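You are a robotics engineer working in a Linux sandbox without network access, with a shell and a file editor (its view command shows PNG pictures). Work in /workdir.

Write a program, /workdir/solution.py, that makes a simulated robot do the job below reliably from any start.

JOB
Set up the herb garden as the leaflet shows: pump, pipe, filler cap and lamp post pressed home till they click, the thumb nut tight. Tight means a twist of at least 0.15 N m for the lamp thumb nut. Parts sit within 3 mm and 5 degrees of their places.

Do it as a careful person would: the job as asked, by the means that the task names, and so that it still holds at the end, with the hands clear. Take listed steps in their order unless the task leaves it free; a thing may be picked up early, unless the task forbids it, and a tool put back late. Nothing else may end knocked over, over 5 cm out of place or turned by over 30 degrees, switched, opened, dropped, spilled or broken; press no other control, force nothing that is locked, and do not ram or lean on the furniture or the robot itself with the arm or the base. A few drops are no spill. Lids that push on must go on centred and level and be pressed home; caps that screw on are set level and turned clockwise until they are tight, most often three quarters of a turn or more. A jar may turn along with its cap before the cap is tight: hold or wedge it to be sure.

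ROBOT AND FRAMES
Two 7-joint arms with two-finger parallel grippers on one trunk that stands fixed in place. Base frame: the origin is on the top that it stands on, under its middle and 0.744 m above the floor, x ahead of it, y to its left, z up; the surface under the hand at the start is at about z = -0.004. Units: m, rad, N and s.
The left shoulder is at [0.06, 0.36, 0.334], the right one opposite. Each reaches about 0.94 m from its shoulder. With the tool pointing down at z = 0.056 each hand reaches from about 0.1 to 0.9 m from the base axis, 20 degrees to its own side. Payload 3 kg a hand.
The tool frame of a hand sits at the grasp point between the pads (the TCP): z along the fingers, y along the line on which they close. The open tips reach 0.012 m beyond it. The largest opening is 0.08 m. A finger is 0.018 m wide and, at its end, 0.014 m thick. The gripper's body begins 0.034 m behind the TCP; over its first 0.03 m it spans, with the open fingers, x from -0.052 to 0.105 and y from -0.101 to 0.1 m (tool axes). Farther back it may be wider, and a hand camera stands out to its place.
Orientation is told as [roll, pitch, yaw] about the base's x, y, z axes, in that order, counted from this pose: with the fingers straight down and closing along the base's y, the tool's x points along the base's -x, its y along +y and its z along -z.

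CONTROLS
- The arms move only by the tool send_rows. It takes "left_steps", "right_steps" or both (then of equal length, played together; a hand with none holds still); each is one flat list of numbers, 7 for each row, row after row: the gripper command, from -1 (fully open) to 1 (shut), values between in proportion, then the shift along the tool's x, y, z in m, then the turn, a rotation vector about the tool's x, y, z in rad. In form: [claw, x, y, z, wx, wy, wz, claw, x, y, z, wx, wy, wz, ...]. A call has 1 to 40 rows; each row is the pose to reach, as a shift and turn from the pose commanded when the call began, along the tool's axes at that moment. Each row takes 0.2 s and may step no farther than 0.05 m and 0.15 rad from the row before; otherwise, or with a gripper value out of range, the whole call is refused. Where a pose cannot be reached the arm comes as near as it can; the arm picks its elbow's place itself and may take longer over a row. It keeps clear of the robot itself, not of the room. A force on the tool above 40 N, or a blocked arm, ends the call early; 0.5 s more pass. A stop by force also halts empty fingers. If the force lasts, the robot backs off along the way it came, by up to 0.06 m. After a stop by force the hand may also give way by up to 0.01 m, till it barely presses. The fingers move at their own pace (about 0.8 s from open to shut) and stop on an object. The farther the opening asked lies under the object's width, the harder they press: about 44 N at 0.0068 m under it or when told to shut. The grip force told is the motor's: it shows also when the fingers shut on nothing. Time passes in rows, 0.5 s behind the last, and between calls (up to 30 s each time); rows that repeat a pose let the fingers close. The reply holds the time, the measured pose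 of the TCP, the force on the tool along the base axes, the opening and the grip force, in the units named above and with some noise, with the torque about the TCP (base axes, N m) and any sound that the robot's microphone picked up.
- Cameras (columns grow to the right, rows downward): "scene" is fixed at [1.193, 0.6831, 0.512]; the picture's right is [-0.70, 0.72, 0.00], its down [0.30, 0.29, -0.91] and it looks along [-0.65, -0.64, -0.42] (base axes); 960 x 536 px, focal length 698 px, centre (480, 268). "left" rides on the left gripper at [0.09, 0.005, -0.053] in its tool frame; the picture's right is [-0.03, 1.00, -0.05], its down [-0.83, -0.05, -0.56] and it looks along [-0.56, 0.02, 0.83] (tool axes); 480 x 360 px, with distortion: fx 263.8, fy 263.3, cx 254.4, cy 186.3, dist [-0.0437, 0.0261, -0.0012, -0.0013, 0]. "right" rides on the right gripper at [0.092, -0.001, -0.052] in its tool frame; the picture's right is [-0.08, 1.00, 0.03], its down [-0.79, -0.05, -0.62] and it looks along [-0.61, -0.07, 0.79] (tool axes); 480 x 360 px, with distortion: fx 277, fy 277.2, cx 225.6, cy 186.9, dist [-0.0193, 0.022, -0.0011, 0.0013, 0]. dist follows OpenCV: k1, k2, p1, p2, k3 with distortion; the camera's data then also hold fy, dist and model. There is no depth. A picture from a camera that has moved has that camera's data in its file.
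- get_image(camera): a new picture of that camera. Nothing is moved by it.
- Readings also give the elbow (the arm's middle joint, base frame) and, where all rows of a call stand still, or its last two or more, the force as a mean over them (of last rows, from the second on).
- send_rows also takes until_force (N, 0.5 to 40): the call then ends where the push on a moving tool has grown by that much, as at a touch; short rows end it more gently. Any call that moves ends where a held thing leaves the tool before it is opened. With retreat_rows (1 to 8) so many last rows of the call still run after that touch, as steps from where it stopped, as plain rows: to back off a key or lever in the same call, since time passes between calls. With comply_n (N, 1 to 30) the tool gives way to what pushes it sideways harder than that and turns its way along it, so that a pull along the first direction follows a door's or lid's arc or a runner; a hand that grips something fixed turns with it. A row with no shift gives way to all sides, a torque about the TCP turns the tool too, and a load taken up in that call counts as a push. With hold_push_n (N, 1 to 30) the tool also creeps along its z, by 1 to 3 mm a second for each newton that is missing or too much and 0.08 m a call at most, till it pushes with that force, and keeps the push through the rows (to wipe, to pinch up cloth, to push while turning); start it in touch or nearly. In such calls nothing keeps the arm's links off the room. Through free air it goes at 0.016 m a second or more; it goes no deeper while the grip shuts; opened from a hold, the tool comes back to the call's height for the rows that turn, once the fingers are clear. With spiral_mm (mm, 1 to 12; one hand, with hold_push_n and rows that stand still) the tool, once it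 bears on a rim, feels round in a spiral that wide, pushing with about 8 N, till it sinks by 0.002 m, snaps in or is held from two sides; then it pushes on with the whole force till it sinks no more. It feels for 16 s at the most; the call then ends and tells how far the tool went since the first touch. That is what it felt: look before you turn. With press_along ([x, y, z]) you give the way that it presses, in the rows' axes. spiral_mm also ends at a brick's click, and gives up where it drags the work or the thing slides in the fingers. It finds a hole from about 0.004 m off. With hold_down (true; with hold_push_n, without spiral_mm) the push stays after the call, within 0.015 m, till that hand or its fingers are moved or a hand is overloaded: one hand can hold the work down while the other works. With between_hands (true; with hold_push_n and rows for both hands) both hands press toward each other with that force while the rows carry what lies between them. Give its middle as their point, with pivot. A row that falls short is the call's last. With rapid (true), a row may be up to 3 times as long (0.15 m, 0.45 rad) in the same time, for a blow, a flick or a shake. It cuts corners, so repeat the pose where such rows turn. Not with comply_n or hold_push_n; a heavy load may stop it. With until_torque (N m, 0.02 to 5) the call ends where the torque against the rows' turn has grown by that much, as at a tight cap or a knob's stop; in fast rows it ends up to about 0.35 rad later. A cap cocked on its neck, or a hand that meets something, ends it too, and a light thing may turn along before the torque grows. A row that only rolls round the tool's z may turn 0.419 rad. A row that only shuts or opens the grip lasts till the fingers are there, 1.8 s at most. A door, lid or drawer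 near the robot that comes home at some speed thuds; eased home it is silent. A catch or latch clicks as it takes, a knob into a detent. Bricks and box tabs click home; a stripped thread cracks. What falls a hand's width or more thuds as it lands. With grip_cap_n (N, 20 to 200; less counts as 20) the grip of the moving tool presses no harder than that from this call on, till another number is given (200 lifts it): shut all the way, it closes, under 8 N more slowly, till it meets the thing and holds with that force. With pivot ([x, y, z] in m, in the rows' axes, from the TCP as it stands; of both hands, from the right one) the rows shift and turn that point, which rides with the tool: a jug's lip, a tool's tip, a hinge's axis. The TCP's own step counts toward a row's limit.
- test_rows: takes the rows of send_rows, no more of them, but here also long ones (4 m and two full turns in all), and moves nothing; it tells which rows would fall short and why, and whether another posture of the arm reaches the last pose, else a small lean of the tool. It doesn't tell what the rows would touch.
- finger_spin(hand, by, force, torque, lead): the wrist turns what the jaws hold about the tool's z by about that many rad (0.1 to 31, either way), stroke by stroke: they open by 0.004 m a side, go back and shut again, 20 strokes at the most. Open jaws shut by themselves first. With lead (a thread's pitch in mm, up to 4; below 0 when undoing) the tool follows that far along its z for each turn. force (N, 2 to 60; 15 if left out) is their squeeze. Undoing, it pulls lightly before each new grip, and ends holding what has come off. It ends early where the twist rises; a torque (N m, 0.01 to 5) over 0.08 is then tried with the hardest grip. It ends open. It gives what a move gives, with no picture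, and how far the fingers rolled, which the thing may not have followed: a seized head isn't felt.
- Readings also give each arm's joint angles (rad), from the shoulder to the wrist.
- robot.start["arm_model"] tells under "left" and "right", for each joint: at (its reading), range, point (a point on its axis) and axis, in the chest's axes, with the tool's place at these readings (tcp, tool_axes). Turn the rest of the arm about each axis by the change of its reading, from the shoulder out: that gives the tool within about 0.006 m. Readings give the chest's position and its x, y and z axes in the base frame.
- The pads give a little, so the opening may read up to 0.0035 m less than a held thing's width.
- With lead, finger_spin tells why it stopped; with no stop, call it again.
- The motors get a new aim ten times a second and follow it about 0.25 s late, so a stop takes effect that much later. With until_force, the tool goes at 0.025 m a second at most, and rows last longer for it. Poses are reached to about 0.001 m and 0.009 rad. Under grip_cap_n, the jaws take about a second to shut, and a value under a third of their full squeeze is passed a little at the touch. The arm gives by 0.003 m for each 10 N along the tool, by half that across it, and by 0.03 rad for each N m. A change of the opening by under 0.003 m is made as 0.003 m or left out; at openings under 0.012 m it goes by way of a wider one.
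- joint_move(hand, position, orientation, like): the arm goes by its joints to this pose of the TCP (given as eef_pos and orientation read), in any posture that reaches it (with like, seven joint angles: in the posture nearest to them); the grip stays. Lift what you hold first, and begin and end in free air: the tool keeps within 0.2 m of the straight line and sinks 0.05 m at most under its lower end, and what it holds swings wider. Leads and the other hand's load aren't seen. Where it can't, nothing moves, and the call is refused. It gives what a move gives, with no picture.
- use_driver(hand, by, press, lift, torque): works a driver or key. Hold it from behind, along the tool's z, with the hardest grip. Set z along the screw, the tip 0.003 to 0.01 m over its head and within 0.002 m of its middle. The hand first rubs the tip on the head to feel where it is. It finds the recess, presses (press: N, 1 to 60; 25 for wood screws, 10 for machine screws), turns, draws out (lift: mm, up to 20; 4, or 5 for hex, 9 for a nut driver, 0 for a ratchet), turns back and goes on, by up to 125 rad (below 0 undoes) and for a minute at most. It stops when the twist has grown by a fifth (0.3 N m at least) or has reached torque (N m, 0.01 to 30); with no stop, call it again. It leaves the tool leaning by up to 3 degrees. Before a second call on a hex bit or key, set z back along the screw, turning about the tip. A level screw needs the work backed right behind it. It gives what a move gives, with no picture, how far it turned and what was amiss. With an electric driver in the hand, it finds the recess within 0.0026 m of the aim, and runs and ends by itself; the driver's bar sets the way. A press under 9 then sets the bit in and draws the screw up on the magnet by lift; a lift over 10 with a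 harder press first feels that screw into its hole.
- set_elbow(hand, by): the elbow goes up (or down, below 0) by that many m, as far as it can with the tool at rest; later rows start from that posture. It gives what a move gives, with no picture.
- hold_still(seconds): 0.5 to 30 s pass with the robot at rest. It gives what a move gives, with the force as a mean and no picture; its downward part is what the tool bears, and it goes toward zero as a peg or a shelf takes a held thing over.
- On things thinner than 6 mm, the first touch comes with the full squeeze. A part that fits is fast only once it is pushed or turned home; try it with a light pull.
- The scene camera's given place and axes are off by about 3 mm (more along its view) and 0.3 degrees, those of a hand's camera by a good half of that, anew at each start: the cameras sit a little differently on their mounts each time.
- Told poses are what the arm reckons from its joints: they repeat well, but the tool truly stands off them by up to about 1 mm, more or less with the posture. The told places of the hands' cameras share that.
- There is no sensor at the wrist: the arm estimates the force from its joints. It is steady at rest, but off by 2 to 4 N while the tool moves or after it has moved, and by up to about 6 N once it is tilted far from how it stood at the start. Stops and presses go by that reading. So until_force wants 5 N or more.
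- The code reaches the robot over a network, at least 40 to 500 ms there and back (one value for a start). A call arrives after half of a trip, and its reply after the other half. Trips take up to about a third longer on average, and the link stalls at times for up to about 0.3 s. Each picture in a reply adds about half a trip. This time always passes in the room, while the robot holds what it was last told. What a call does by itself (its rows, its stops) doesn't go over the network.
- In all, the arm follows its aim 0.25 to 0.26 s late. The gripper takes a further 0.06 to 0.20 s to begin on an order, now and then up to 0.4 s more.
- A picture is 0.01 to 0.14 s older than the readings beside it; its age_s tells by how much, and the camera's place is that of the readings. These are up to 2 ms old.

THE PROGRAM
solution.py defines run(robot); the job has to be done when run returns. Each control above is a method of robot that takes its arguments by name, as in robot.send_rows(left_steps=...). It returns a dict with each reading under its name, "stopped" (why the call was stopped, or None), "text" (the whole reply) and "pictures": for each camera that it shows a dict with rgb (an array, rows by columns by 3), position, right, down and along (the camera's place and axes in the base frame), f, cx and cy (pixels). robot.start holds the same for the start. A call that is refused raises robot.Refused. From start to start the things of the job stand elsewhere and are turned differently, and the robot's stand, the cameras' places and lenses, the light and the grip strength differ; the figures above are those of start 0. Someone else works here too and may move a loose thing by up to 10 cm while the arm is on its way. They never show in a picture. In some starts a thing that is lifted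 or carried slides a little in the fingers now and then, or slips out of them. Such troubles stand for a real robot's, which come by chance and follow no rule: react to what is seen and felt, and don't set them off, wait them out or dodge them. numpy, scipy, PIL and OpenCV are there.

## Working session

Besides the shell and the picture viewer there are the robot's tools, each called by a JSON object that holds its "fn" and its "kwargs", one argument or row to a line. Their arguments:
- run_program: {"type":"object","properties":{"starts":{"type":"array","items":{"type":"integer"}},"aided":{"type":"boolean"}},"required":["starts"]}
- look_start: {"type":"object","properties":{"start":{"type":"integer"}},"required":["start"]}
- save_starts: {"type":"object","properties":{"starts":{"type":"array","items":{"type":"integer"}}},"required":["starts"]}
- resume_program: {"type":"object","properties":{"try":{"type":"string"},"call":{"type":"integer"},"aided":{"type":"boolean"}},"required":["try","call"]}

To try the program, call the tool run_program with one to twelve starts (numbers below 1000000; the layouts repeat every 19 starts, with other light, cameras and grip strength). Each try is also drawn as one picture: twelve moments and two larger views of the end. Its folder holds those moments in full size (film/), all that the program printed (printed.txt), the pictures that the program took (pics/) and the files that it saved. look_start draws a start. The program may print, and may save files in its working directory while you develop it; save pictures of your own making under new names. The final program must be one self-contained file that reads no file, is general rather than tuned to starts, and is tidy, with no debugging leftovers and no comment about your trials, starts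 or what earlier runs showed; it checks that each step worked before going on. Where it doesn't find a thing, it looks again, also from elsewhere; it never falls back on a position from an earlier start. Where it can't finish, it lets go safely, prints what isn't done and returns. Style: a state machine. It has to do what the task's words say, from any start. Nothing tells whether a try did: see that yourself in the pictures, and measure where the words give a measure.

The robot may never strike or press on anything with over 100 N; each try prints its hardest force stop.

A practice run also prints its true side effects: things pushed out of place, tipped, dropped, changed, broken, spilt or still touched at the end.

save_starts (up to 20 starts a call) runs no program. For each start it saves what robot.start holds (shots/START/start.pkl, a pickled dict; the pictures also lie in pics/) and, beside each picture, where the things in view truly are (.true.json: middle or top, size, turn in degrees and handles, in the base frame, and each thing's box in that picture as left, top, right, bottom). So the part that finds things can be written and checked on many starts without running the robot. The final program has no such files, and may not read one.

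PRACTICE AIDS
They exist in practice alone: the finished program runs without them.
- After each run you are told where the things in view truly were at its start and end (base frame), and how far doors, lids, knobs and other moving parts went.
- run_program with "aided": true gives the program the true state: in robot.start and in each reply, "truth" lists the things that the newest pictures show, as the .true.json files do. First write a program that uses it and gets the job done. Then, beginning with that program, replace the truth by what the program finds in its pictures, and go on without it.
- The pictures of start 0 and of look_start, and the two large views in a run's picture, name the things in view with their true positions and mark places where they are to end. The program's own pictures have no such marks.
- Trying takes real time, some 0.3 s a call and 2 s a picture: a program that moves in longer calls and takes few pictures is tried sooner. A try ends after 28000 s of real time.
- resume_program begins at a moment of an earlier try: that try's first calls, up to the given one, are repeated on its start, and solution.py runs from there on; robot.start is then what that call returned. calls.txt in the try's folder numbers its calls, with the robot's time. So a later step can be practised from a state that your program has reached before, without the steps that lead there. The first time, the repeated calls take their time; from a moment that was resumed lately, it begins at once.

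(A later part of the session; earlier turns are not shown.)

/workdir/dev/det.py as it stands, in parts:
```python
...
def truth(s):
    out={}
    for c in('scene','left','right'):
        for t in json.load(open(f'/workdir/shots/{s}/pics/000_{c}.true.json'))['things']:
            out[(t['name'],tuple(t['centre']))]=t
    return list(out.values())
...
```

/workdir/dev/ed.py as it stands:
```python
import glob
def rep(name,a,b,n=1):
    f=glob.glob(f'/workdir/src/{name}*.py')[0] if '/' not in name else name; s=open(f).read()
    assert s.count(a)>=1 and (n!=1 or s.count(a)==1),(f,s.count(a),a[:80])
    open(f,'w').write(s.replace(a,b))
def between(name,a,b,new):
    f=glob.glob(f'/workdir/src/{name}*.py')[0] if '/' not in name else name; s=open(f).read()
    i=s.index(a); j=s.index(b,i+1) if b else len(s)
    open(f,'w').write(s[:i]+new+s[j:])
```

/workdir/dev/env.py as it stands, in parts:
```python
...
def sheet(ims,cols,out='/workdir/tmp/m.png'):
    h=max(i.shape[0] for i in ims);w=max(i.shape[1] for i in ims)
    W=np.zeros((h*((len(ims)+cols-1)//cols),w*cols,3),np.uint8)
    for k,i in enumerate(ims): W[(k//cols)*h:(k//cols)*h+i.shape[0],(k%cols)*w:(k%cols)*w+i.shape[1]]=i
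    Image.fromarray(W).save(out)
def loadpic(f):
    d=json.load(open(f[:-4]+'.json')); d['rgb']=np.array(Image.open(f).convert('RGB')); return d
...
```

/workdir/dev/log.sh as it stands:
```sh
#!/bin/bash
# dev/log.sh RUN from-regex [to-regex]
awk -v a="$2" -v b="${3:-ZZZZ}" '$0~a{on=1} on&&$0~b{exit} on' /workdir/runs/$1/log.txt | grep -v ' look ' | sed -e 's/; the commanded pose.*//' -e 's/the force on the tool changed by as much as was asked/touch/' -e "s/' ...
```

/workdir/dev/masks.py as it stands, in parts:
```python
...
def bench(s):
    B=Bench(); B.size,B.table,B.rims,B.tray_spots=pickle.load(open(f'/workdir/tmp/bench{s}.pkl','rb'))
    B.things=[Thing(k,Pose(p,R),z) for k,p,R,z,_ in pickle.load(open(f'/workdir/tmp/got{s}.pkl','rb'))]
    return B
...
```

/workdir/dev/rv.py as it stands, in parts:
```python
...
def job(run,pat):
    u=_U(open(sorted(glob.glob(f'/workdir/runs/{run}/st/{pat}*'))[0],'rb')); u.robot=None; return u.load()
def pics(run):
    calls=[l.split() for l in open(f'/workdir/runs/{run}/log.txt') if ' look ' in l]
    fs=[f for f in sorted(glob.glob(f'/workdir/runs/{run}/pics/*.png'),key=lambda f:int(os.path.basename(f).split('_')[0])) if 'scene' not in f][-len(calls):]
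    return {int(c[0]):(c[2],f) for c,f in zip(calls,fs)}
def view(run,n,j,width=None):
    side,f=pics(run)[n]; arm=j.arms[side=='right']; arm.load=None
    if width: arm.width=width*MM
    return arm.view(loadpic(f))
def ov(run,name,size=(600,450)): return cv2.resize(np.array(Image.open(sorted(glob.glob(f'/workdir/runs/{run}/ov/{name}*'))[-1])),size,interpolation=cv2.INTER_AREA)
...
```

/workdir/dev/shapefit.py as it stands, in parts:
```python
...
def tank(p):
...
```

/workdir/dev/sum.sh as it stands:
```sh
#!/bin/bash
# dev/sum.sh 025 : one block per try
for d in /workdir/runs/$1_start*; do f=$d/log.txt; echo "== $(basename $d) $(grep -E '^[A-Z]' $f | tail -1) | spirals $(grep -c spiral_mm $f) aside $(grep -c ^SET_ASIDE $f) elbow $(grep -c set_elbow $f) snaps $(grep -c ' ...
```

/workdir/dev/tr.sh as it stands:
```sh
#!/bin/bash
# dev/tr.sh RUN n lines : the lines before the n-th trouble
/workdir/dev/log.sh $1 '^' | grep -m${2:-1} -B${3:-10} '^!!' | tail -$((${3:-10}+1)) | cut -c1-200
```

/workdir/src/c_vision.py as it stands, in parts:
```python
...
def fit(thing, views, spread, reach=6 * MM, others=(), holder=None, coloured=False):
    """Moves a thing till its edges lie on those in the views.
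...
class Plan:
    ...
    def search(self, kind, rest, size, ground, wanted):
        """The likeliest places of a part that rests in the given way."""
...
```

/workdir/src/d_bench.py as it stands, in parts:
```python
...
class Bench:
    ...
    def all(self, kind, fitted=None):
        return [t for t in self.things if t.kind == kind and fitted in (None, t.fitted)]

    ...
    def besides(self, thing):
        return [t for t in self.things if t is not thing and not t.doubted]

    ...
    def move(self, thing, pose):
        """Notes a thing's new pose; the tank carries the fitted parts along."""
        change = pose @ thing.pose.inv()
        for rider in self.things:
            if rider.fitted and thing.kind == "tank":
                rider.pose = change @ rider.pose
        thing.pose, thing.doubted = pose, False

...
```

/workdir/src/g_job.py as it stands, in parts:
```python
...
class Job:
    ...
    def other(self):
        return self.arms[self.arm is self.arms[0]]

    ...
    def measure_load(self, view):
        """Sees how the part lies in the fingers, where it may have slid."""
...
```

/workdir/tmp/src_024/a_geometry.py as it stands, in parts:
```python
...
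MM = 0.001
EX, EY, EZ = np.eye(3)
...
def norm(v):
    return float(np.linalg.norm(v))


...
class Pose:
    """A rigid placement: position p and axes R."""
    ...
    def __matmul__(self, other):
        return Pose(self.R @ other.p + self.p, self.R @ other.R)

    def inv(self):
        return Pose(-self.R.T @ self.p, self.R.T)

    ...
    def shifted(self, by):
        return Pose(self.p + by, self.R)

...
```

```bash
cd /workdir && dev/sum.sh 028 6; dev/sum.sh 027 6; dev/tr.sh 028_start62 1 8; grep -n "riders" runs/027_start38/solution.py
```

```text
== 028_start25 CARRY dome call 443 t805 wall1339 | spirals 1 aside 2 elbow 0 snaps 2
    SURVEY pump 0     size 0.933 table -9.7 missing {} (1.0,-3.0,-2.9) (0.6,0.7,0.4)
    CARRY dome 345 !! TROUBLE the deck is not where it was
    SURVEY dome 351     size 0.933 table -9.7 missing {'dome': 1} (1.0,-3.0,-2.9) (0.6,0.7,0.4)
    CARRY dome 373 !! TROUBLE the deck is not where it was
    SURVEY dome 379     size 0.933 table -9.7 missing {'dome': 1} (1.0,-3.0,-2.9) (0.6,0.7,0.4)
    CARRY dome 415 !! TROUBLE the deck is not where it was
== 028_start26 CARRY dome call 417 t694 wall1096 | spirals 2 aside 2 elbow 0 snaps 2
    SURVEY pump 0     size 0.928 table -9.3 missing {} (0.9,-0.0,-4.5) (-0.9,1.5,0.9)
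    INSERT pump 38 !! TROUBLE the pump did not go into its seat
    SURVEY pump 53     size 0.928 table -9.3 missing {'pump': 1} (0.9,-0.0,-4.5) (-0.9,1.5,0.9)
    CARRY dome 345 !! TROUBLE the deck is not where it was
    SURVEY dome 353     size 0.928 table -9.3 missing {'dome': 1} (0.9,-0.0,-4.5) (-0.9,1.5,0.9)
    CARRY dome 375 !! TROUBLE the deck is not where it was
== 028_start27 CARRY dome call 427 t672 wall1064 | spirals 0 aside 2 elbow 4 snaps 2
    SURVEY pump 0     size 0.974 table -7.9 missing {} (0.0,-1.2,0.6) (5.1,2.6,-2.5)
    APPROACH deck 95 !! TROUBLE the deck is gone
    SURVEY deck 107     size 0.974 table -7.9 missing {} (0.0,-1.2,0.6) (5.1,2.6,-2.5)
    CARRY dome 357 !! TROUBLE the deck is not where it was
    SURVEY dome 363     size 0.974 table -7.9 missing {'dome': 1} (0.0,-1.2,0.6) (5.1,2.6,-2.5)
    CARRY dome 385 !! TROUBLE the deck is not where it was
== 028_start28 CARRY dome call 421 t714 wall1364 | spirals 1 aside 1 elbow 1 snaps 2
    SURVEY pump 0     size 0.975 table -1.8 missing {} (0.2,-0.7,-0.1) (-0.7,-0.1,1.5)
    INSERT dome 315 !! TROUBLE the dome did not go into its seat
    SURVEY dome 329     size 0.975 table -1.8 missing {'dome': 1} (0.2,-0.7,-0.1) (-0.7,-0.1,1.5)
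    CARRY dome 351 !! TROUBLE the deck is not where it was
    SURVEY dome 357     size 0.975 table -1.8 missing {'dome': 1} (0.2,-0.7,-0.1) (-0.7,-0.1,1.5)
    CARRY dome 393 !! TROUBLE the deck is not where it was
== 028_start30 CARRY dome call 434 t666 wall1090 | spirals 0 aside 1 elbow 9 snaps 2
    SURVEY pump 0     size 0.969 table -0.0 missing {} (-0.3,2.4,-2.8) (0.8,1.8,3.3)
    CARRY dome 331 !! TROUBLE the deck is not where it was
    SURVEY dome 339     size 0.969 table -0.0 missing {'dome': 1} (-0.3,2.4,-2.8) (0.8,1.8,3.3)
    CARRY dome 362 !! TROUBLE the deck is not where it was
    SURVEY dome 368     size 0.969 table -0.0 missing {'tank': 1, 'dome': 1} (-0.3,2.4,-2.8) (0.8,1.8,3.3)
    CARRY dome 405 !! TROUBLE the deck is not where it was
== 028_start31 GRASP pot call 318 t546 wall740 | spirals 0 aside 1 elbow 11 snaps 2
    SURVEY pump 0     size 1.020 table -7.3 missing {} (-0.2,-1.0,-1.3) (-0.4,-0.0,2.4)
    GRASP pot 157 !! TROUBLE the fingers did not close on the pot
    SURVEY pot 166     size 1.020 table -7.3 missing {} (-0.2,-1.0,-1.3) (-0.4,-0.0,2.4)
    GRASP pot 196 !! TROUBLE the fingers did not close on the pot
    SURVEY pot 205     size 1.020 table -7.3 missing {} (-0.2,-1.0,-1.3) (-0.4,-0.0,2.4)
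    GRASP pot 279 !! TROUBLE the fingers did not close on the pot
== 028_start32 CARRY dome call 454 t701 wall1144 | spirals 0 aside 2 elbow 0 snaps 2
    SURVEY pump 0     size 0.974 table -0.8 missing {} (-1.5,1.0,2.9) (-2.6,1.5,2.4)
    CARRY dome 356 !! TROUBLE the deck is not where it was
    SURVEY dome 362     size 0.974 table -0.8 missing {'dome': 1} (-1.5,1.0,2.9) (-2.6,1.5,2.4)
    CARRY dome 384 !! TROUBLE the deck is not where it was
    SURVEY dome 390     size 0.974 table -0.8 missing {'dome': 1} (-1.5,1.0,2.9) (-2.6,1.5,2.4)
    CARRY dome 426 !! TROUBLE the deck is not where it was
== 028_start62 CARRY dome call 408 t746 wall1159 | spirals 0 aside 1 elbow 1 snaps 2
    SURVEY pump 0     size 0.988 table -6.1 missing {} (1.3,-0.3,-1.8) (-1.6,1.5,1.2)
    CARRY dome 306 !! TROUBLE the deck is not where it was
    SURVEY dome 314     size 0.988 table -6.1 missing {'dome': 1} (1.3,-0.3,-1.8) (-1.6,1.5,1.2)
    CARRY dome 336 !! TROUBLE the deck is not where it was
    SURVEY dome 344     size 0.988 table -6.1 missing {'dome': 1} (1.3,-0.3,-1.8) (-1.6,1.5,1.2)
    CARRY dome 380 !! TROUBLE the deck is not where it was
== 027_start34 FINISH - call 545 t1056 wall2549 | spirals 0 aside 2 elbow 0 snaps 4
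    SURVEY pump 0     size 1.051 table -3.1 missing {} (0.6,0.1,-0.0) (0.3,0.6,-1.9)
    INSERT pot 146 !! TROUBLE the pot did not go into its seat
    SURVEY pot 154     size 1.051 table -3.1 missing {'pot': 1} (0.6,0.1,-0.0) (0.3,0.6,-1.9)
== 027_start38 FINISH - call 466 t880 wall2038 | spirals 0 aside 0 elbow 0 snaps 4
    SURVEY pump 0     size 1.050 table -4.0 missing {} (0.2,-0.5,-1.7) (2.0,1.1,-2.5)
== 027_start39 FINISH - call 500 t966 wall2354 | spirals 1 aside 1 elbow 5 snaps 5
    SURVEY pump 0     size 1.048 table -2.4 missing {} (0.9,-0.7,-3.9) (0.5,-0.5,0.6)
== 027_start43 CARRY pot call 214 t446 wall809 | spirals 3 aside 1 elbow 0 snaps 2
    SURVEY pump 0     size 0.988 table -6.9 missing {} (0.6,0.9,-1.7) (-0.6,0.7,2.5)
    CARRY pot 116 !! TROUBLE the tank is not where it was
    SURVEY pot 122     size 0.988 table -6.9 missing {'pot': 1} (0.6,0.9,-1.7) (-0.6,0.7,2.5)
    CARRY pot 144 !! TROUBLE the tank is not where it was
    SURVEY pot 150     size 0.988 table -6.9 missing {'pot': 1} (0.6,0.9,-1.7) (-0.6,0.7,2.5)
    CARRY pot 186 !! TROUBLE the tank is not where it was
  307 t589 L n12  p(388.7,89.1,223.1) F(-1,-0,-1) w45.1 g17
    fit load dome s0.71 d(0,-0.1,0.3) a(0,0,0) -> p(388.7,88.5,193.8) tilt0.2
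    fit <genexpr> deck s0.75 d(0.3,0.5,0.2) a(0,0,0.1) -> p(425.6,0,64.2)
    fit <genexpr> deck s0.74 d(0.7,0.8,0.3) a(0,0,0.4) -> p(426.0,0.4,64.3)
  309 t591 L n5  p(385.5,85.4,138.6) F(-1,1,2) w45.1 g17
    fit load dome s0.74 d(0,-0.1,0.2) a(0,0,0) -> p(385.4,84.5,109.5) tilt0.2
    fit <genexpr> deck s0.27 d(1.3,2.9,0.1) a(0,0,2.1) -> p(426.9,3.0,64.4)
    fit <genexpr> deck s0.38 d(3.6,3.7,0.3) a(0,0,2.1) -> p(429.2,3.8,64.5)
!! TROUBLE the deck is not where it was
568:def fit(thing, views, spread, reach=6 * MM, others=(), holder=None, riders=(), coloured=False):
573:    riders: those of the others that move with it.
577:    state, pieces = np.zeros(7), [thing, *riders]
578:    covers = [others] + [[other for other in (thing, *others) if other is not rider] for rider in riders]
606:                  for piece in (thing, *riders)]
1781:            riders = bench.all("deck", True) or bench.all("pump", True)
1786:                                    bench.besides(tank), riders=riders))
```

```bash
cd /workdir && ls runs/028_start62/ov | tail -30 | head -12; cat > tmp/t.py <<'E'
from rv import *
r='028_start62'
sheet([ov(r,'0308_deck'),ov(r,'0310_deck'),ov('028_start25','0347_deck'),ov('028_start25','0349_deck')],2)
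E
cd dev && python3 ../tmp/t.py 2>&1 | tail -3 || true; cd ..; PYTHONPATH=dev python3 tmp/t.py; dev/tr.sh 028_start25 1 8; sed -n 568,612p runs/027_start38/solution.py
```

```text
0265_deck.jpg
0265_plug.jpg
0265_plugb.jpg
0267_deck.jpg
0267_plug.jpg
0267_plugb.jpg
0274_plug.jpg
0277_dome.jpg
0280_dome.jpg
0286_deck.jpg
0286_dome.jpg
0288_deck.jpg
  File "/workdir/dev/../tmp/t.py", line 1, in <module>
    from rv import *
ModuleNotFoundError: No module named 'rv'
  343 t647 R n9 {uf: 6} p(577.5,-100.1,21.0) F(2,1,-1) w57.4 g0.1
  344 t649 R n2 {grip_cap_n: 20} p(577.1,-99.9,21.0) F(0,2,-1) w43.6 g18
  345 t650 R n4  p(577.3,-100.3,70.8) F(1,1,0) w43.6 g18
CARRY dome call 345 t650 wall1099
  346 t654 R n11  p(429.1,-5.1,212.3) F(2,-0,-1) w43.6 g18
    fit load dome s0.58 d(0,0,-0.3) a(0,0,0) -> p(429.2,-5.3,184.7) tilt0.2
    fit <genexpr> deck s0.33 d(1.2,0,0) a(0,0,0.5) -> p(403.0,-34.9,56.3)
    fit <genexpr> deck s0.30 d(0.1,-0.8,0) a(0,0,-0.4) -> p(401.9,-35.6,56.3)
!! TROUBLE the deck is not where it was
def fit(thing, views, spread, reach=6 * MM, others=(), holder=None, riders=(), coloured=False):
    """Moves a thing till its edges lie on those in the views.

    spread: how far it may be off along and about the axes, and in size.
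    holder: the tool that holds it, whose axes count then.
    riders: those of the others that move with it.
    """
    frame = holder or Pose(thing.pose.p if thing.fitted else thing.middle)
    stiffness = 1 / np.maximum(np.array(spread, float), 1e-7) ** 2
    state, pieces = np.zeros(7), [thing, *riders]
    covers = [others] + [[other for other in (thing, *others) if other is not rider] for rider in riders]
    for stage in range(7):
        rows, gaps, trusts, widths = [], [], [], []
        for view, (moved, cover) in itertools.product(views, zip(pieces, covers)):
            local, pixels, normals = view.edges_of(moved, cover)
            if len(local) < 4:
                continue
            points = moved.out(local)
            width = max(2.0, reach * 0.62 ** stage * view.focal[0] / norm(points.mean(0) - view.pose.p))
            gap, trust = view.match_edges(pixels, normals, width)
            slope = np.stack([((view.project(points + 1e-5 * axis) - pixels) * normals).sum(1)
                              for axis in frame.R.T], 1) * 1e5
            arm = frame.into(points) - state[:3]
            stretch = (slope * ((points - moved.pose.p) @ frame.R)).sum(1)
            rows.append(np.c_[slope, np.cross(arm, slope), stretch])
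            gaps.append(gap)
            trusts.append(trust)
            widths.append(np.full(len(gap), width))
        if not rows:
            break
        rows, gaps, trusts, widths = map(np.concatenate, (rows, gaps, trusts, widths))
        step = np.zeros(7)
        for tightness in (1.5, 3, 4):
            weight = trusts / (1 + (tightness * (gaps - rows @ step) / widths) ** 2)
            step = np.linalg.solve(rows.T @ (rows * weight[:, None]) + np.diag(stiffness),
                                   rows.T @ (weight * gaps) - stiffness * state)
        state += step
        pieces = [piece.at(piece.pose.turned(rot(frame.R @ state[3:6]), frame.p).shifted(frame.R @ state[:3]))
                  for piece in (thing, *riders)]
        pieces[0].size = thing.size * (1 + state[6])
    pieces[0].score = evidence(pieces[0], views, others, coloured)
    return pieces[0]


def evidence(thing, views, others=(), coloured=True):Traceback (most recent call last):
  File "/workdir/tmp/t.py", line 1, in <module>
    from rv import *
  File "/workdir/dev/rv.py", line 4, in <module>
    exec(compile(src,'sol','exec'),globals())
    ~~~~^^^^^^^^^^^^^^^^^^^^^^^^^^^^^^^^^^^^^
  File "sol", line 13, in <module>
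    return {int(c[0]):(c[2],f) for c,f in zip(calls,fs)}
    ^^^^^^
ModuleNotFoundError: No module named 'cv2'
```

View /workdir/tmp/m.png

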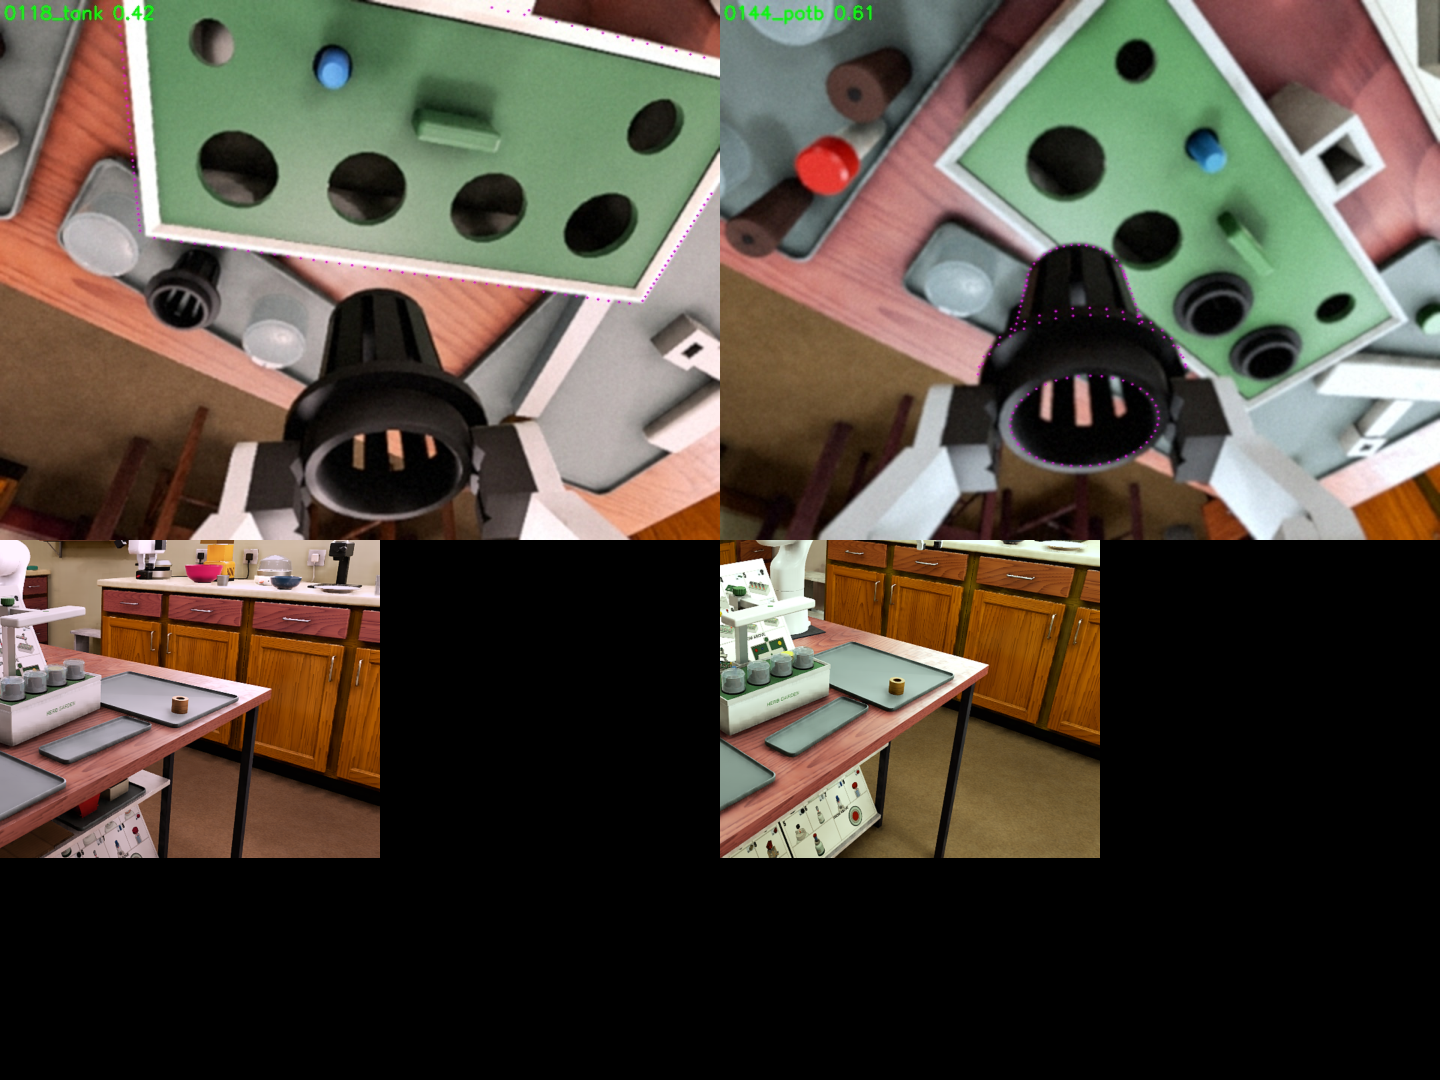

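```bash
cd /workdir && echo $PYTHONPATH; cat > dev/py <<'E'
#!/bin/bash
PYTHONPATH=$PYTHONPATH:/workdir/dev python3 "$@"
E
chmod +x dev/py; cat > tmp/t.py <<'E'
from rv import *
r='028_start62'
sheet([ov(r,'0308_deck',(720,540)),ov(r,'0310_deck',(720,540)),ov('028_start25','0347_deck',(720,540)),ov(r,'0288_deck',(720,540))],2)
E
dev/py tmp/t.py
```

```text
(no output)
```

View /workdir/tmp/m.png

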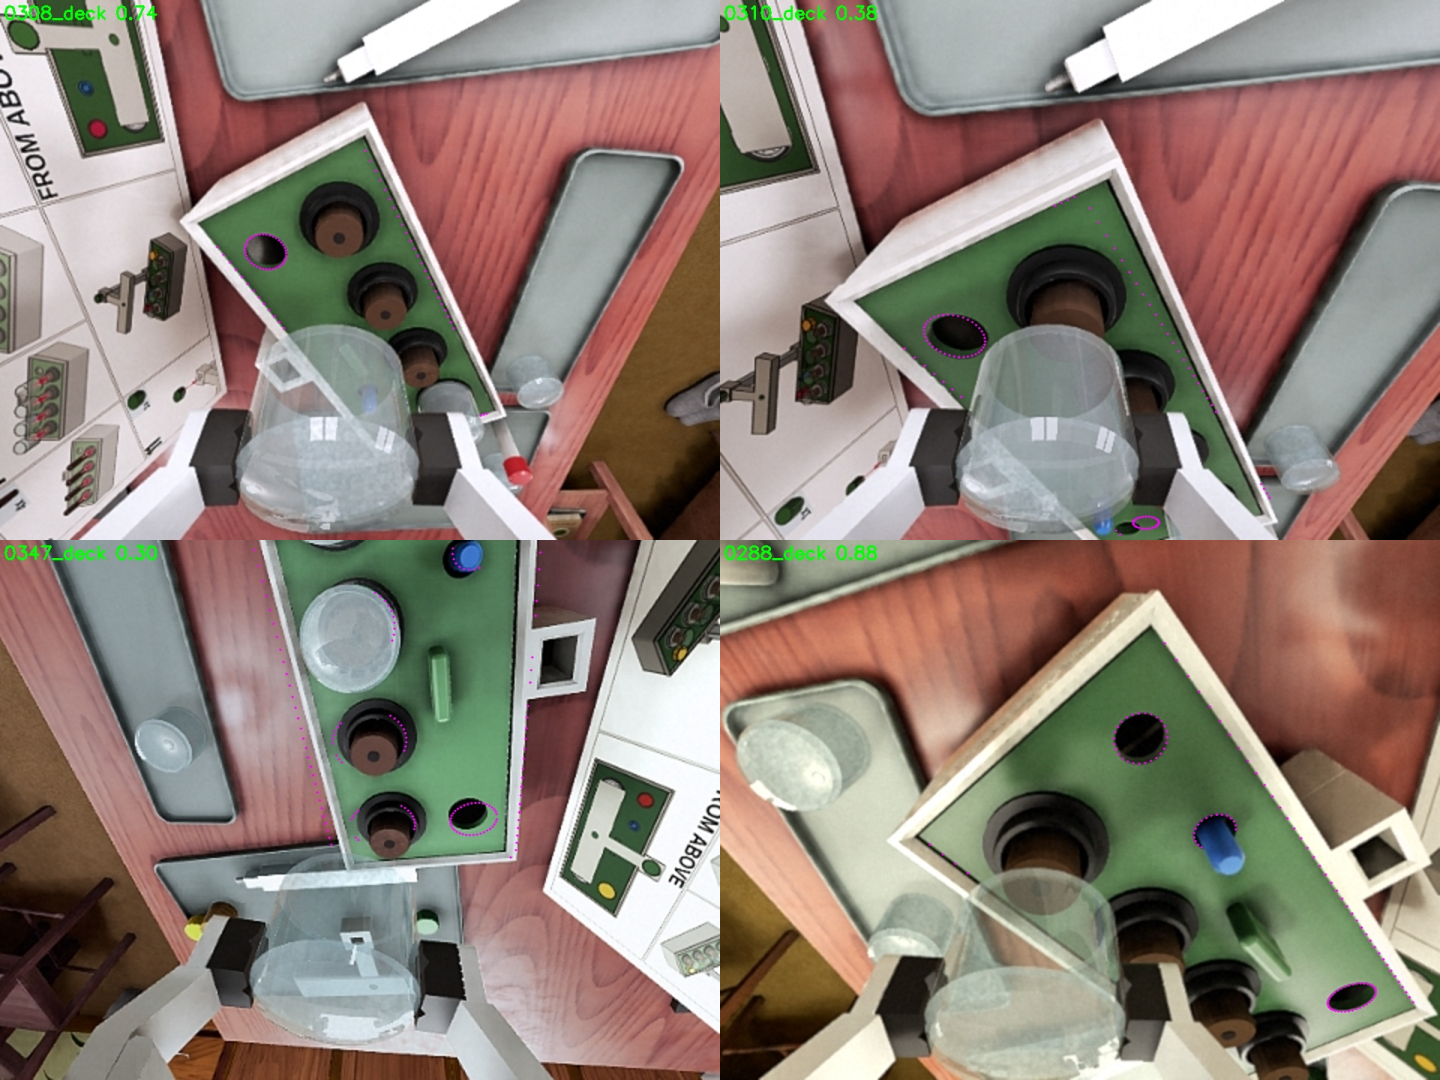

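```bash
cd /workdir && cat > tmp/t.py <<'E'
from rv import *
for r in ('028_start62','028_start25','027_start38'):
    out=[]
    for f in sorted(glob.glob(f'/workdir/runs/{r}/st/*carry*')):
        j=job(r,os.path.basename(f)); d=j.bench.all('deck')[0].pose.R; t=j.bench.all('tank')[0].pose.R
        out.append(f"{os.path.basename(f)[11:-4]} {abs(d.T@d-np.eye(3)).max():.0e} {max(abs(a.aim.R.T@a.aim.R-np.eye(3)).max() for a in j.arms):.0e}")
    print(r,' | '.join(out))
E
dev/py tmp/t.py; head -c 1500 runs/028_start62/truth.jsonl
```

```text
[3, [{"name": "herb garden tank", "centre": [0.414, -0.008, 0.033], "size": [0.278, 0.157, 0.079], "yaw": 125.0, "tilt": 0, "foot_top_z": [-0.006, 0.073]}, {"name": "planting deck", "centre": [0.55, -0.378, 0.011], "size": [0.264, 0.113, 0.028], "yaw": 8.0, "tilt": 0, "foot_top_z": [-0.003, 0.026]}, {"name": "net pot", "centre": [0.415, -0.293, 0.022], "size": [0.049, 0.047, 0.049], "yaw": -42.0, "tilt": 0, "foot_top_z": [-0.003, 0.047]}, {"name": "seed plug", "centre": [0.567, -0.207, 0.027], "corners": [[0.577, -0.218, 0.056], [0.582, -0.206, 0.056], [0.558, -0.195, 0.056], [0.552, -0.208, 0.056]], "top_z": 0.056}, {"name": "sprouting dome", "centre": [0.645, -0.269, 0.016], "size": [0.047, 0.047, 0.037], "yaw": -6.0, "tilt": 0, "foot_top_z": [-0.003, 0.035]}, {"name": "net pot", "centre": [0.612, -0.034, 0.022], "size": [0.049, 0.047, 0.049], "yaw": -2.0, "tilt": 0, "foot_top_z": [-0.002, 0.047]}, {"name": "seed plug", "centre": [0.603, 0.251, 0.027], "corners": [[0.6, 0.237, 0.056], [0.613, 0.24, 0.056], [0.606, 0.266, 0.056], [0.593, 0.263, 0.056]], "top_z": 0.056}, {"name": "sprouting dome", "centre": [0.557, -0.272, 0.016], "size": [0.047, 0.047, 0.037], "yaw": -80.0, "tilt": 0, "foot_top_z": [-0.003, 0.035]}, {"name": "net pot",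 "centre": [0.484, -0.28, 0.022], "size": [0.049, 0.047, 0.049], "yaw": 122.0, "tilt": 0, "foot_top_z": [-0.003, 0.047]}, {"name": "seed plug", "centre": [0.476, -0.195, 0.027], "corners": [[0.486, -0.206, 0.056], [0.491, -0.193, 0.056], [0.465Traceback (most recent call last):
  File "/workdir/tmp/t.py", line 5, in <module>
    j=job(r,os.path.basename(f)); d=j.bench.all('deck')[0].pose.R; t=j.bench.all('tank')[0].pose.R
                                    ~~~~~~~~~~~~~~~~~~~^^^
IndexError: list index out of range
```

```bash
cd /workdir && sed -i 's/for f in sorted(glob.glob(f.\/workdir\/runs\/{r}\/st\/\*carry\*.)):/for f in sorted(glob.glob(f"\/workdir\/runs\/{r}\/st\/*carry*"))[3::2]:/' tmp/t.py && dev/py tmp/t.py
```

```text
028_start62 pot 2e-13 2e-16 | pot 6e-11 3e-16 | plug 2e-08 7e-16 | plug 6e-06 1e-16 | dome 2e-03 4e-16 | dome 1e-01 3e-16 | dome 4e-01 2e-16
028_start25 pot 9e-14 4e-16 | pot 3e-11 9e-16 | plug 1e-08 2e-16 | plug 4e-06 6e-16 | dome 1e-03 3e-16 | dome 4e-01 2e-16 | dome 4e-01 7e-16
027_start38 pot 4e-16 2e-16 | pot 3e-15 7e-16 | plug 5e-15 4e-16 | plug 8e-15 2e-16 | dome 1e-14 4e-16 | dome 2e-14 3e-16 | cap 2e-14 4e-16 | post 3e-14 2e-16 | nut 3e-14 4e-16
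```

```bash
cd /workdir && cat > tmp/p.py <<'E'
from ed import *
rep('a','''        return Pose(self.R @ other.p + self.p, self.R @ other.R)
''','''        R = self.R @ other.R
        return Pose(self.R @ other.p + self.p, 1.5 * R - 0.5 * R @ R.T @ R)  # keeps the axes square
''')
E
dev/py tmp/p.py
cat > tmp/t.py <<'E'
import re,glob,json,numpy as np
for r in sorted(glob.glob('/workdir/runs/028_*')):
    T={}
    for l in open(r+'/truth.jsonl'):
        n,t=json.loads(l); T[n]=[x for x in t if x['name']=='planting deck']
    st=None; out=[]; last=[]
    for l in open(r+'/log.txt'):
        if l[0].isupper():
            if st and st[0]=='CARRY' and st[1] in('pot','plug') and len(last)>=4:
                s,p=max(last[-2:]); t=T.get(n)
                out.append(f"{side[0]} s{s:.2f} {p[0]-t[0]['centre'][0]*1e3:+.1f},{p[1]-t[0]['centre'][1]*1e3:+.1f},{p[2]-t[0]['foot_top_z'][0]*1e3:+.1f}" if t else '-')
            st=l.split(); last=[]
        if ' look ' in l: n=int(l.split()[0]); side=l.split()[2]
        m=re.search(r'genexpr> deck s([\d.]+).*-> p\((.*?)\)',l)
        if m: last.append((float(m[1]),eval(m[2])))
    print(r[-7:],' | '.join(out))
E
python3 tmp/t.py
```

```text
start25 r s0.86 +1.2,+0.0,+0.9 | r s0.84 +1.2,-0.1,+0.4 | l s0.86 +1.0,-0.4,+1.6 | r s0.83 +0.7,+1.6,+1.8 | r s0.84 +0.3,-1.3,+2.1 | r s0.82 -0.3,-1.9,+3.1 | l s0.76 +0.9,+1.0,+2.9 | r s0.83 +0.8,+0.2,+0.9
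start26 r s0.82 +0.0,-0.8,+1.3 | r s0.85 -0.7,-0.5,+1.0 | r s0.88 -0.4,+0.1,+0.3 | r s0.82 +0.0,-0.5,+0.5 | r s0.87 -0.3,+0.1,+0.7 | r s0.88 -0.2,-0.3,+0.6 | r s0.84 -0.3,-0.5,+0.6 | r s0.79 -1.1,+0.6,+0.9
start27 r s0.88 -0.6,-1.1,-0.2 | r s0.87 -0.3,-1.0,-0.1 | r s0.86 -0.5,-1.0,-0.4 | r s0.81 +0.0,-0.4,-0.8 | r s0.81 -0.4,-0.9,-0.6 | r s0.73 -0.1,-1.0,+0.5 | r s0.79 -0.1,-0.6,+0.9 | r s0.73 -0.5,-0.9,+1.8
start28 r s0.79 +0.6,-0.2,+1.9 | l s0.79 +0.2,+0.1,+1.6 | r s0.85 +0.8,+0.3,+1.2 | l s0.70 +0.1,+0.6,+2.0 | r s0.83 +1.1,-0.1,+1.6 | r s0.83 +0.9,-0.1,+2.4 | r s0.80 +1.0,+0.1,+3.2 | r s0.88 +0.6,-0.7,+3.3
start30 r s0.89 -0.3,-0.6,+0.7 | r s0.85 +0.1,-0.8,+1.1 | l s0.85 -0.5,-0.6,+1.1 | r s0.81 -0.1,-1.3,+1.8 | l s0.87 -1.6,+0.0,+2.9 | r s0.80 -1.3,-1.8,+3.3 | r s0.89 -0.2,-2.9,+3.2 | r s0.81 -1.4,-2.4,+3.0
start31 r s0.76 +0.7,-0.7,+1.2 | r s0.76 +0.8,-0.8,+1.7 | r s0.79 +0.4,-0.5,+0.8
start32 l s0.83 -0.9,-0.5,+1.6 | r s0.82 -1.5,-0.7,+1.7 | l s0.83 -0.6,+0.4,+2.0 | r s0.82 -1.0,+0.1,+2.1 | r s0.82 -1.8,-0.8,+3.2 | l s0.86 -1.4,+0.8,+3.0 | r s0.79 -1.9,-1.7,+3.1 | r s0.83 -0.8,-2.2,+3.1
start62 r s0.83 -0.7,-1.2,+1.6 | l s0.83 -0.3,+0.6,+1.7 | r s0.85 -0.5,+0.6,+0.9 | l s0.78 +0.5,+0.4,+2.5 | r s0.85 +0.4,-0.8,+2.8 | l s0.79 +0.1,+1.3,+2.4 | r s0.83 -0.4,-0.2,+2.0 | r s0.79 +0.2,-0.5,+1.8
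```

```bash
cd /workdir && cat > tmp/t.py <<'E'
from rv import *
import re,copy
def sq(p):
    u,_,vt=np.linalg.svd(p.R); return Pose(p.p,u@vt)
res=collections.defaultdict(list)
for r in sorted(glob.glob('/workdir/runs/02[78]_*')):
    r=os.path.basename(r)
    T=dict(json.loads(l) for l in open(f'/workdir/runs/{r}/truth.jsonl')); P=pics(r); z0=None
    line=[]
    for f in sorted(glob.glob(f'/workdir/runs/{r}/st/*carry*')):
        name=os.path.basename(f); kind=name[11:-4]; n=int(name[:4])
        j=job(r,name)
        if kind=='pot' and len(j.bench.all('pot',True))==1: z0=j.bench.all('deck')[0].pose.p[2]
        if kind not in('plug','dome'): continue
        deck=j.bench.all('deck')[0]; tank=j.bench.all('tank')[0]
        if abs(deck.pose.R.T@deck.pose.R-np.eye(3)).max()>3e-3: continue
        for t in j.bench.things: t.pose=sq(t.pose)
        ns=[k for k in sorted(P) if k>n][:2]
        if len(ns)<2 or ns[1]-ns[0]!=2: continue
        arm=j.arm; views=[]
        for k in ns:
            views.append(arm.view(loadpic(P[k][1]))); j.measure_load(views[-1])
        load=views[-1].blockers[-1]
        seat=j.seat(j.place)
        tr=lambda nm,p:min((np.array(x['centre']) for x in T[ns[1]] if x['name']==nm),key=lambda c:norm(c-p))
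        try: want=(tr({'plug':'seed plug','dome':'sprouting dome'}[kind],load.middle)-tr('net pot',seat.p))[:2]
        except ValueError: continue
        if norm(want)>.02: continue
        def err(p): return ((load.middle-p)[:2]-want)@views[-1].tool.R[:2,:2]*1e3
        def loc(th,spread,reaches=(2*MM,5*MM)): return max((fit(th,views,spread,q,j.bench.besides(th)) for q in reaches),key=lambda s:s.score)
        a=loc(deck,[.003,.003,.0005,0,0,.02,0]); res['A'+kind].append([*err(a.out(j.place)),a.score])
        j.bench.move(tank,tank.pose.shifted(EZ*(z0-deck.pose.p[2])))
        b=loc(deck,[.003,.003,0,0,0,.02,0]); res['B'+kind].append([*err(b.out(j.place)),b.score])
        t=loc(tank,[.003,.003,0,0,0,.02,0]); res['T'+kind].append([*err((t.pose@tank.pose.inv()).out(deck.out(j.place))),t.score])
        j.bench.move(tank,b.pose@deck.pose.inv()@tank.pose)
        pot=min(j.bench.all('pot',True),key=lambda t:norm(t.pose.p-seat.p))
        c=loc(pot,[.001,.001,0,0,0,0,0],(2*MM,)); res['C'+kind].append([*err(c.pose.p),c.score])
        c=loc(pot,[.001,.001,.0005,0,0,0,0],(2*MM,)); res['Cz'+kind].append([*err(c.pose.p),c.score])
for k in sorted(res):
    a=np.array(res[k]); print(k,len(a),'mean',a.mean(0),'sd',a.std(0),'max',np.hypot(a[:,0],a[:,1]).max().round(1),'minscore',a[:,2].min().round(2))
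E
time dev/py tmp/t.py
```

```text
Adome 17 mean [-0.22 -0.22  0.82] sd [0.83 0.71 0.04] max 2.8 minscore 0.75
Aplug 40 mean [-0.1  -0.1   0.82] sd [1.19 0.61 0.05] max 3.4 minscore 0.71
Bdome 17 mean [-0.05 -0.31  0.81] sd [0.89 0.59 0.04] max 2.8 minscore 0.76
Bplug 40 mean [ 0.23 -0.11  0.81] sd [1.04 0.56 0.05] max 2.6 minscore 0.67
Cdome 17 mean [-0.47  0.08  0.8 ] sd [0.56 0.38 0.03] max 1.9 minscore 0.73
Cplug 40 mean [-0.12  0.16  0.84] sd [0.72 0.47 0.03] max 2.0 minscore 0.75
Czdome 17 mean [-0.46  0.08  0.8 ] sd [0.53 0.38 0.03] max 1.9 minscore 0.72
Czplug 40 mean [-0.11  0.16  0.85] sd [0.68 0.47 0.03] max 2.0 minscore 0.78
Tdome 17 mean [ 0.31 -0.26  0.82] sd [1.09 1.   0.08] max 2.8 minscore 0.65
Tplug 40 mean [ 0.17 -0.11  0.83] sd [1.35 0.75 0.06] max 4.2 minscore 0.66
real	0m27.028s
user	0m26.721s
sys	0m0.233s
```

```bash
cd /workdir && cp -r src tmp/src_028 && grep -n "place\b\|places\|\.todo" src/g_job.py dev/plan.py dev/hooks.py | cut -c1-170; cat dev/plan.py
```

```text
src/g_job.py:5:# The leaflet's steps: the part, what takes it, its places there, how deep it goes in,
src/g_job.py:7:Step = collections.namedtuple("Step", "kind host places depth catch")
src/g_job.py:57:        self.todo = [(step, place) for step in STEPS for place in step.places]
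src/g_job.py:59:        self.arm, self.part, self.place, self.choice = self.arms[0], None, None, None
src/g_job.py:78:        return self.todo[0][0]
src/g_job.py:84:    def seat(self, place):
src/g_job.py:86:        return Pose(host.out(place), tank.pose.R)
src/g_job.py:143:        """Takes the easiest part of the step next; parts and places are paired from right to left."""
src/g_job.py:144:        if not self.todo:
src/g_job.py:148:        places = sorted((place for step, place in self.todo if step is self.step),
src/g_job.py:149:                        key=lambda place: self.seat(place).p[1])
src/g_job.py:152:        costs = {pair: self.difficulty(*pair) for pair in zip(parts, places)}
src/g_job.py:153:        self.part, self.place = min(costs, key=costs.get)
src/g_job.py:155:            self.part, self.place = self.blocker(self.part, self.place), None
src/g_job.py:162:            choices = self.choices(part, self.place, self.choice if views else None)
src/g_job.py:242:        _, turn = self.best_seating(arm, arm.load, arm.width, self.place, obstacles)
src/g_job.py:247:                tool = tool.shifted(self.seat(self.place).R @ (0, -0.15, 0.08))  # to see past the deck
src/g_job.py:302:        """Lets go and sees that the part sits in its place, if need be from another side."""
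src/g_job.py:303:        arm, part, bench, seat = self.arm, self.part, self.bench, self.seat(self.place)
src/g_job.py:321:                self.todo.remove((self.step, self.place))
src/g_job.py:325:        raise Trouble(f"the {part.kind} does not sit in its place")
src/g_job.py:339:        if self.todo:
src/g_job.py:340:            print("Not done:", ", ".join(step.kind for step, _ in self.todo))
src/g_job.py:357:    def choices(self, part, place, former=None, pitches=PITCHES, without=None):
src/g_job.py:358:        """The ways to pick a part up, the best first. With no place, it is only to be set aside."""
src/g_job.py:374:                if place and grip.style == "side":
src/g_job.py:376:                elif place and grip.style == "top" and not (part.kind == "nut" and grip.cost):
src/g_job.py:379:                        onward[key] = self.best_seating(arm, part.at(grip.pose.inv()), grip.width, place, obstacles)
src/g_job.py:387:    def difficulty(self, part, place, **limits):
src/g_job.py:388:        return min((choice.cost for choice in self.choices(part, place, **limits)), default=HOPELESS)
src/g_job.py:390:    def blocker(self, part, place):
src/g_job.py:398:        costs = {thing: cost + self.difficulty(part, place, without=thing) + 100 * gaps[thing]
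src/g_job.py:420:                cost = arm.strain(tool, obstacles) + 3 * way + 30 * ramp(way, 0.16, 0.08) * (not self.place)
src/g_job.py:428:            cost += self.difficulty(there, self.place, pitches=[0]) if self.place else 0
src/g_job.py:433:    def best_seating(self, arm, load, width, place, obstacles):
src/g_job.py:435:        seat, tank = self.seat(place), self.bench.all("tank")[0]
src/g_job.py:448:        return self.seat(self.place) @ turn @ self.arm.load.pose.inv()
dev/plan.py:9:    while j.todo:
dev/plan.py:11:        except Trouble as e: out.append(str(e)); j.todo.pop(0); continue
dev/plan.py:12:        c=j.choices(j.part,j.place)[0]; k=j.part.kind; t=c.tool; n+=1
dev/plan.py:21:        j.part.pose=j.seat(j.place); j.part.fitted=True; j.todo.remove((j.step,j.place))
dev/hooks.py:67:        near=lambda st,p:min(st.places,key=lambda q:norm(np.subtract(p,q)[:2]))
dev/hooks.py:68:        job.todo=[(st,near(st,p)) for st,p in job.todo]
dev/hooks.py:69:        if job.place is not None: job.place=near(job.step,job.place)
dev/hooks.py:76:                    kind=job.step.kind if job.todo else '-'
dev/hooks.py:85:                    if s is State.INSERT: _log(f'    seated{_f(job.seated.p,1e3)} polar{_f(job.arm.polar(job.seated),1,2)} seat{_f(job.seat(job.place).p,1
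import sys; sys.path.insert(0,'/workdir/dev')
from masks import *
class R: pass
def mk(s):
    r=R(); r.start=pickle.load(open(f'/workdir/shots/{s}/start.pkl','rb')); j=Job(r); j.bench=bench(s); return j
if __name__=='__main__':
  for s in map(int,sys.argv[1:]):
    j=mk(s); out=[]; n=0; t0=time.time()
    while j.todo:
        try: j.choose()
        except Trouble as e: out.append(str(e)); j.todo.pop(0); continue
        c=j.choices(j.part,j.place)[0]; k=j.part.kind; t=c.tool; n+=1
        if n>30: break
        if c.cost>8 or k in('post','pipe'):
            out.append(f"{k}:{c.cost:.0f}{c.arm.side[0]}/{c.use.value[0]}/z{c.grip.pose.p[2]*1e3:.0f}/g{c.grip.cost:.0f}/t{math.acos(min(1,-t.R[2,2])):.1f}")
        if c.use is State.SET_ASIDE:
            j.arm=c.arm; j.arm.load=j.part.at(c.grip.pose.inv()); j.arm.width=c.grip.width; j.bench.things.remove(j.part)
            try: j.part.pose=j.aside_tool()@j.arm.load.pose
            except Trouble as e: out.append(str(e))
            j.bench.things.append(j.part); out.append(f'>{j.part.middle[0]:.2f},{j.part.middle[1]:.2f}'); continue
        j.part.pose=j.seat(j.place); j.part.fitted=True; j.todo.remove((j.step,j.place))
    print(s,f'{time.time()-t0:.0f}s',*out[:12],flush=True)
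```

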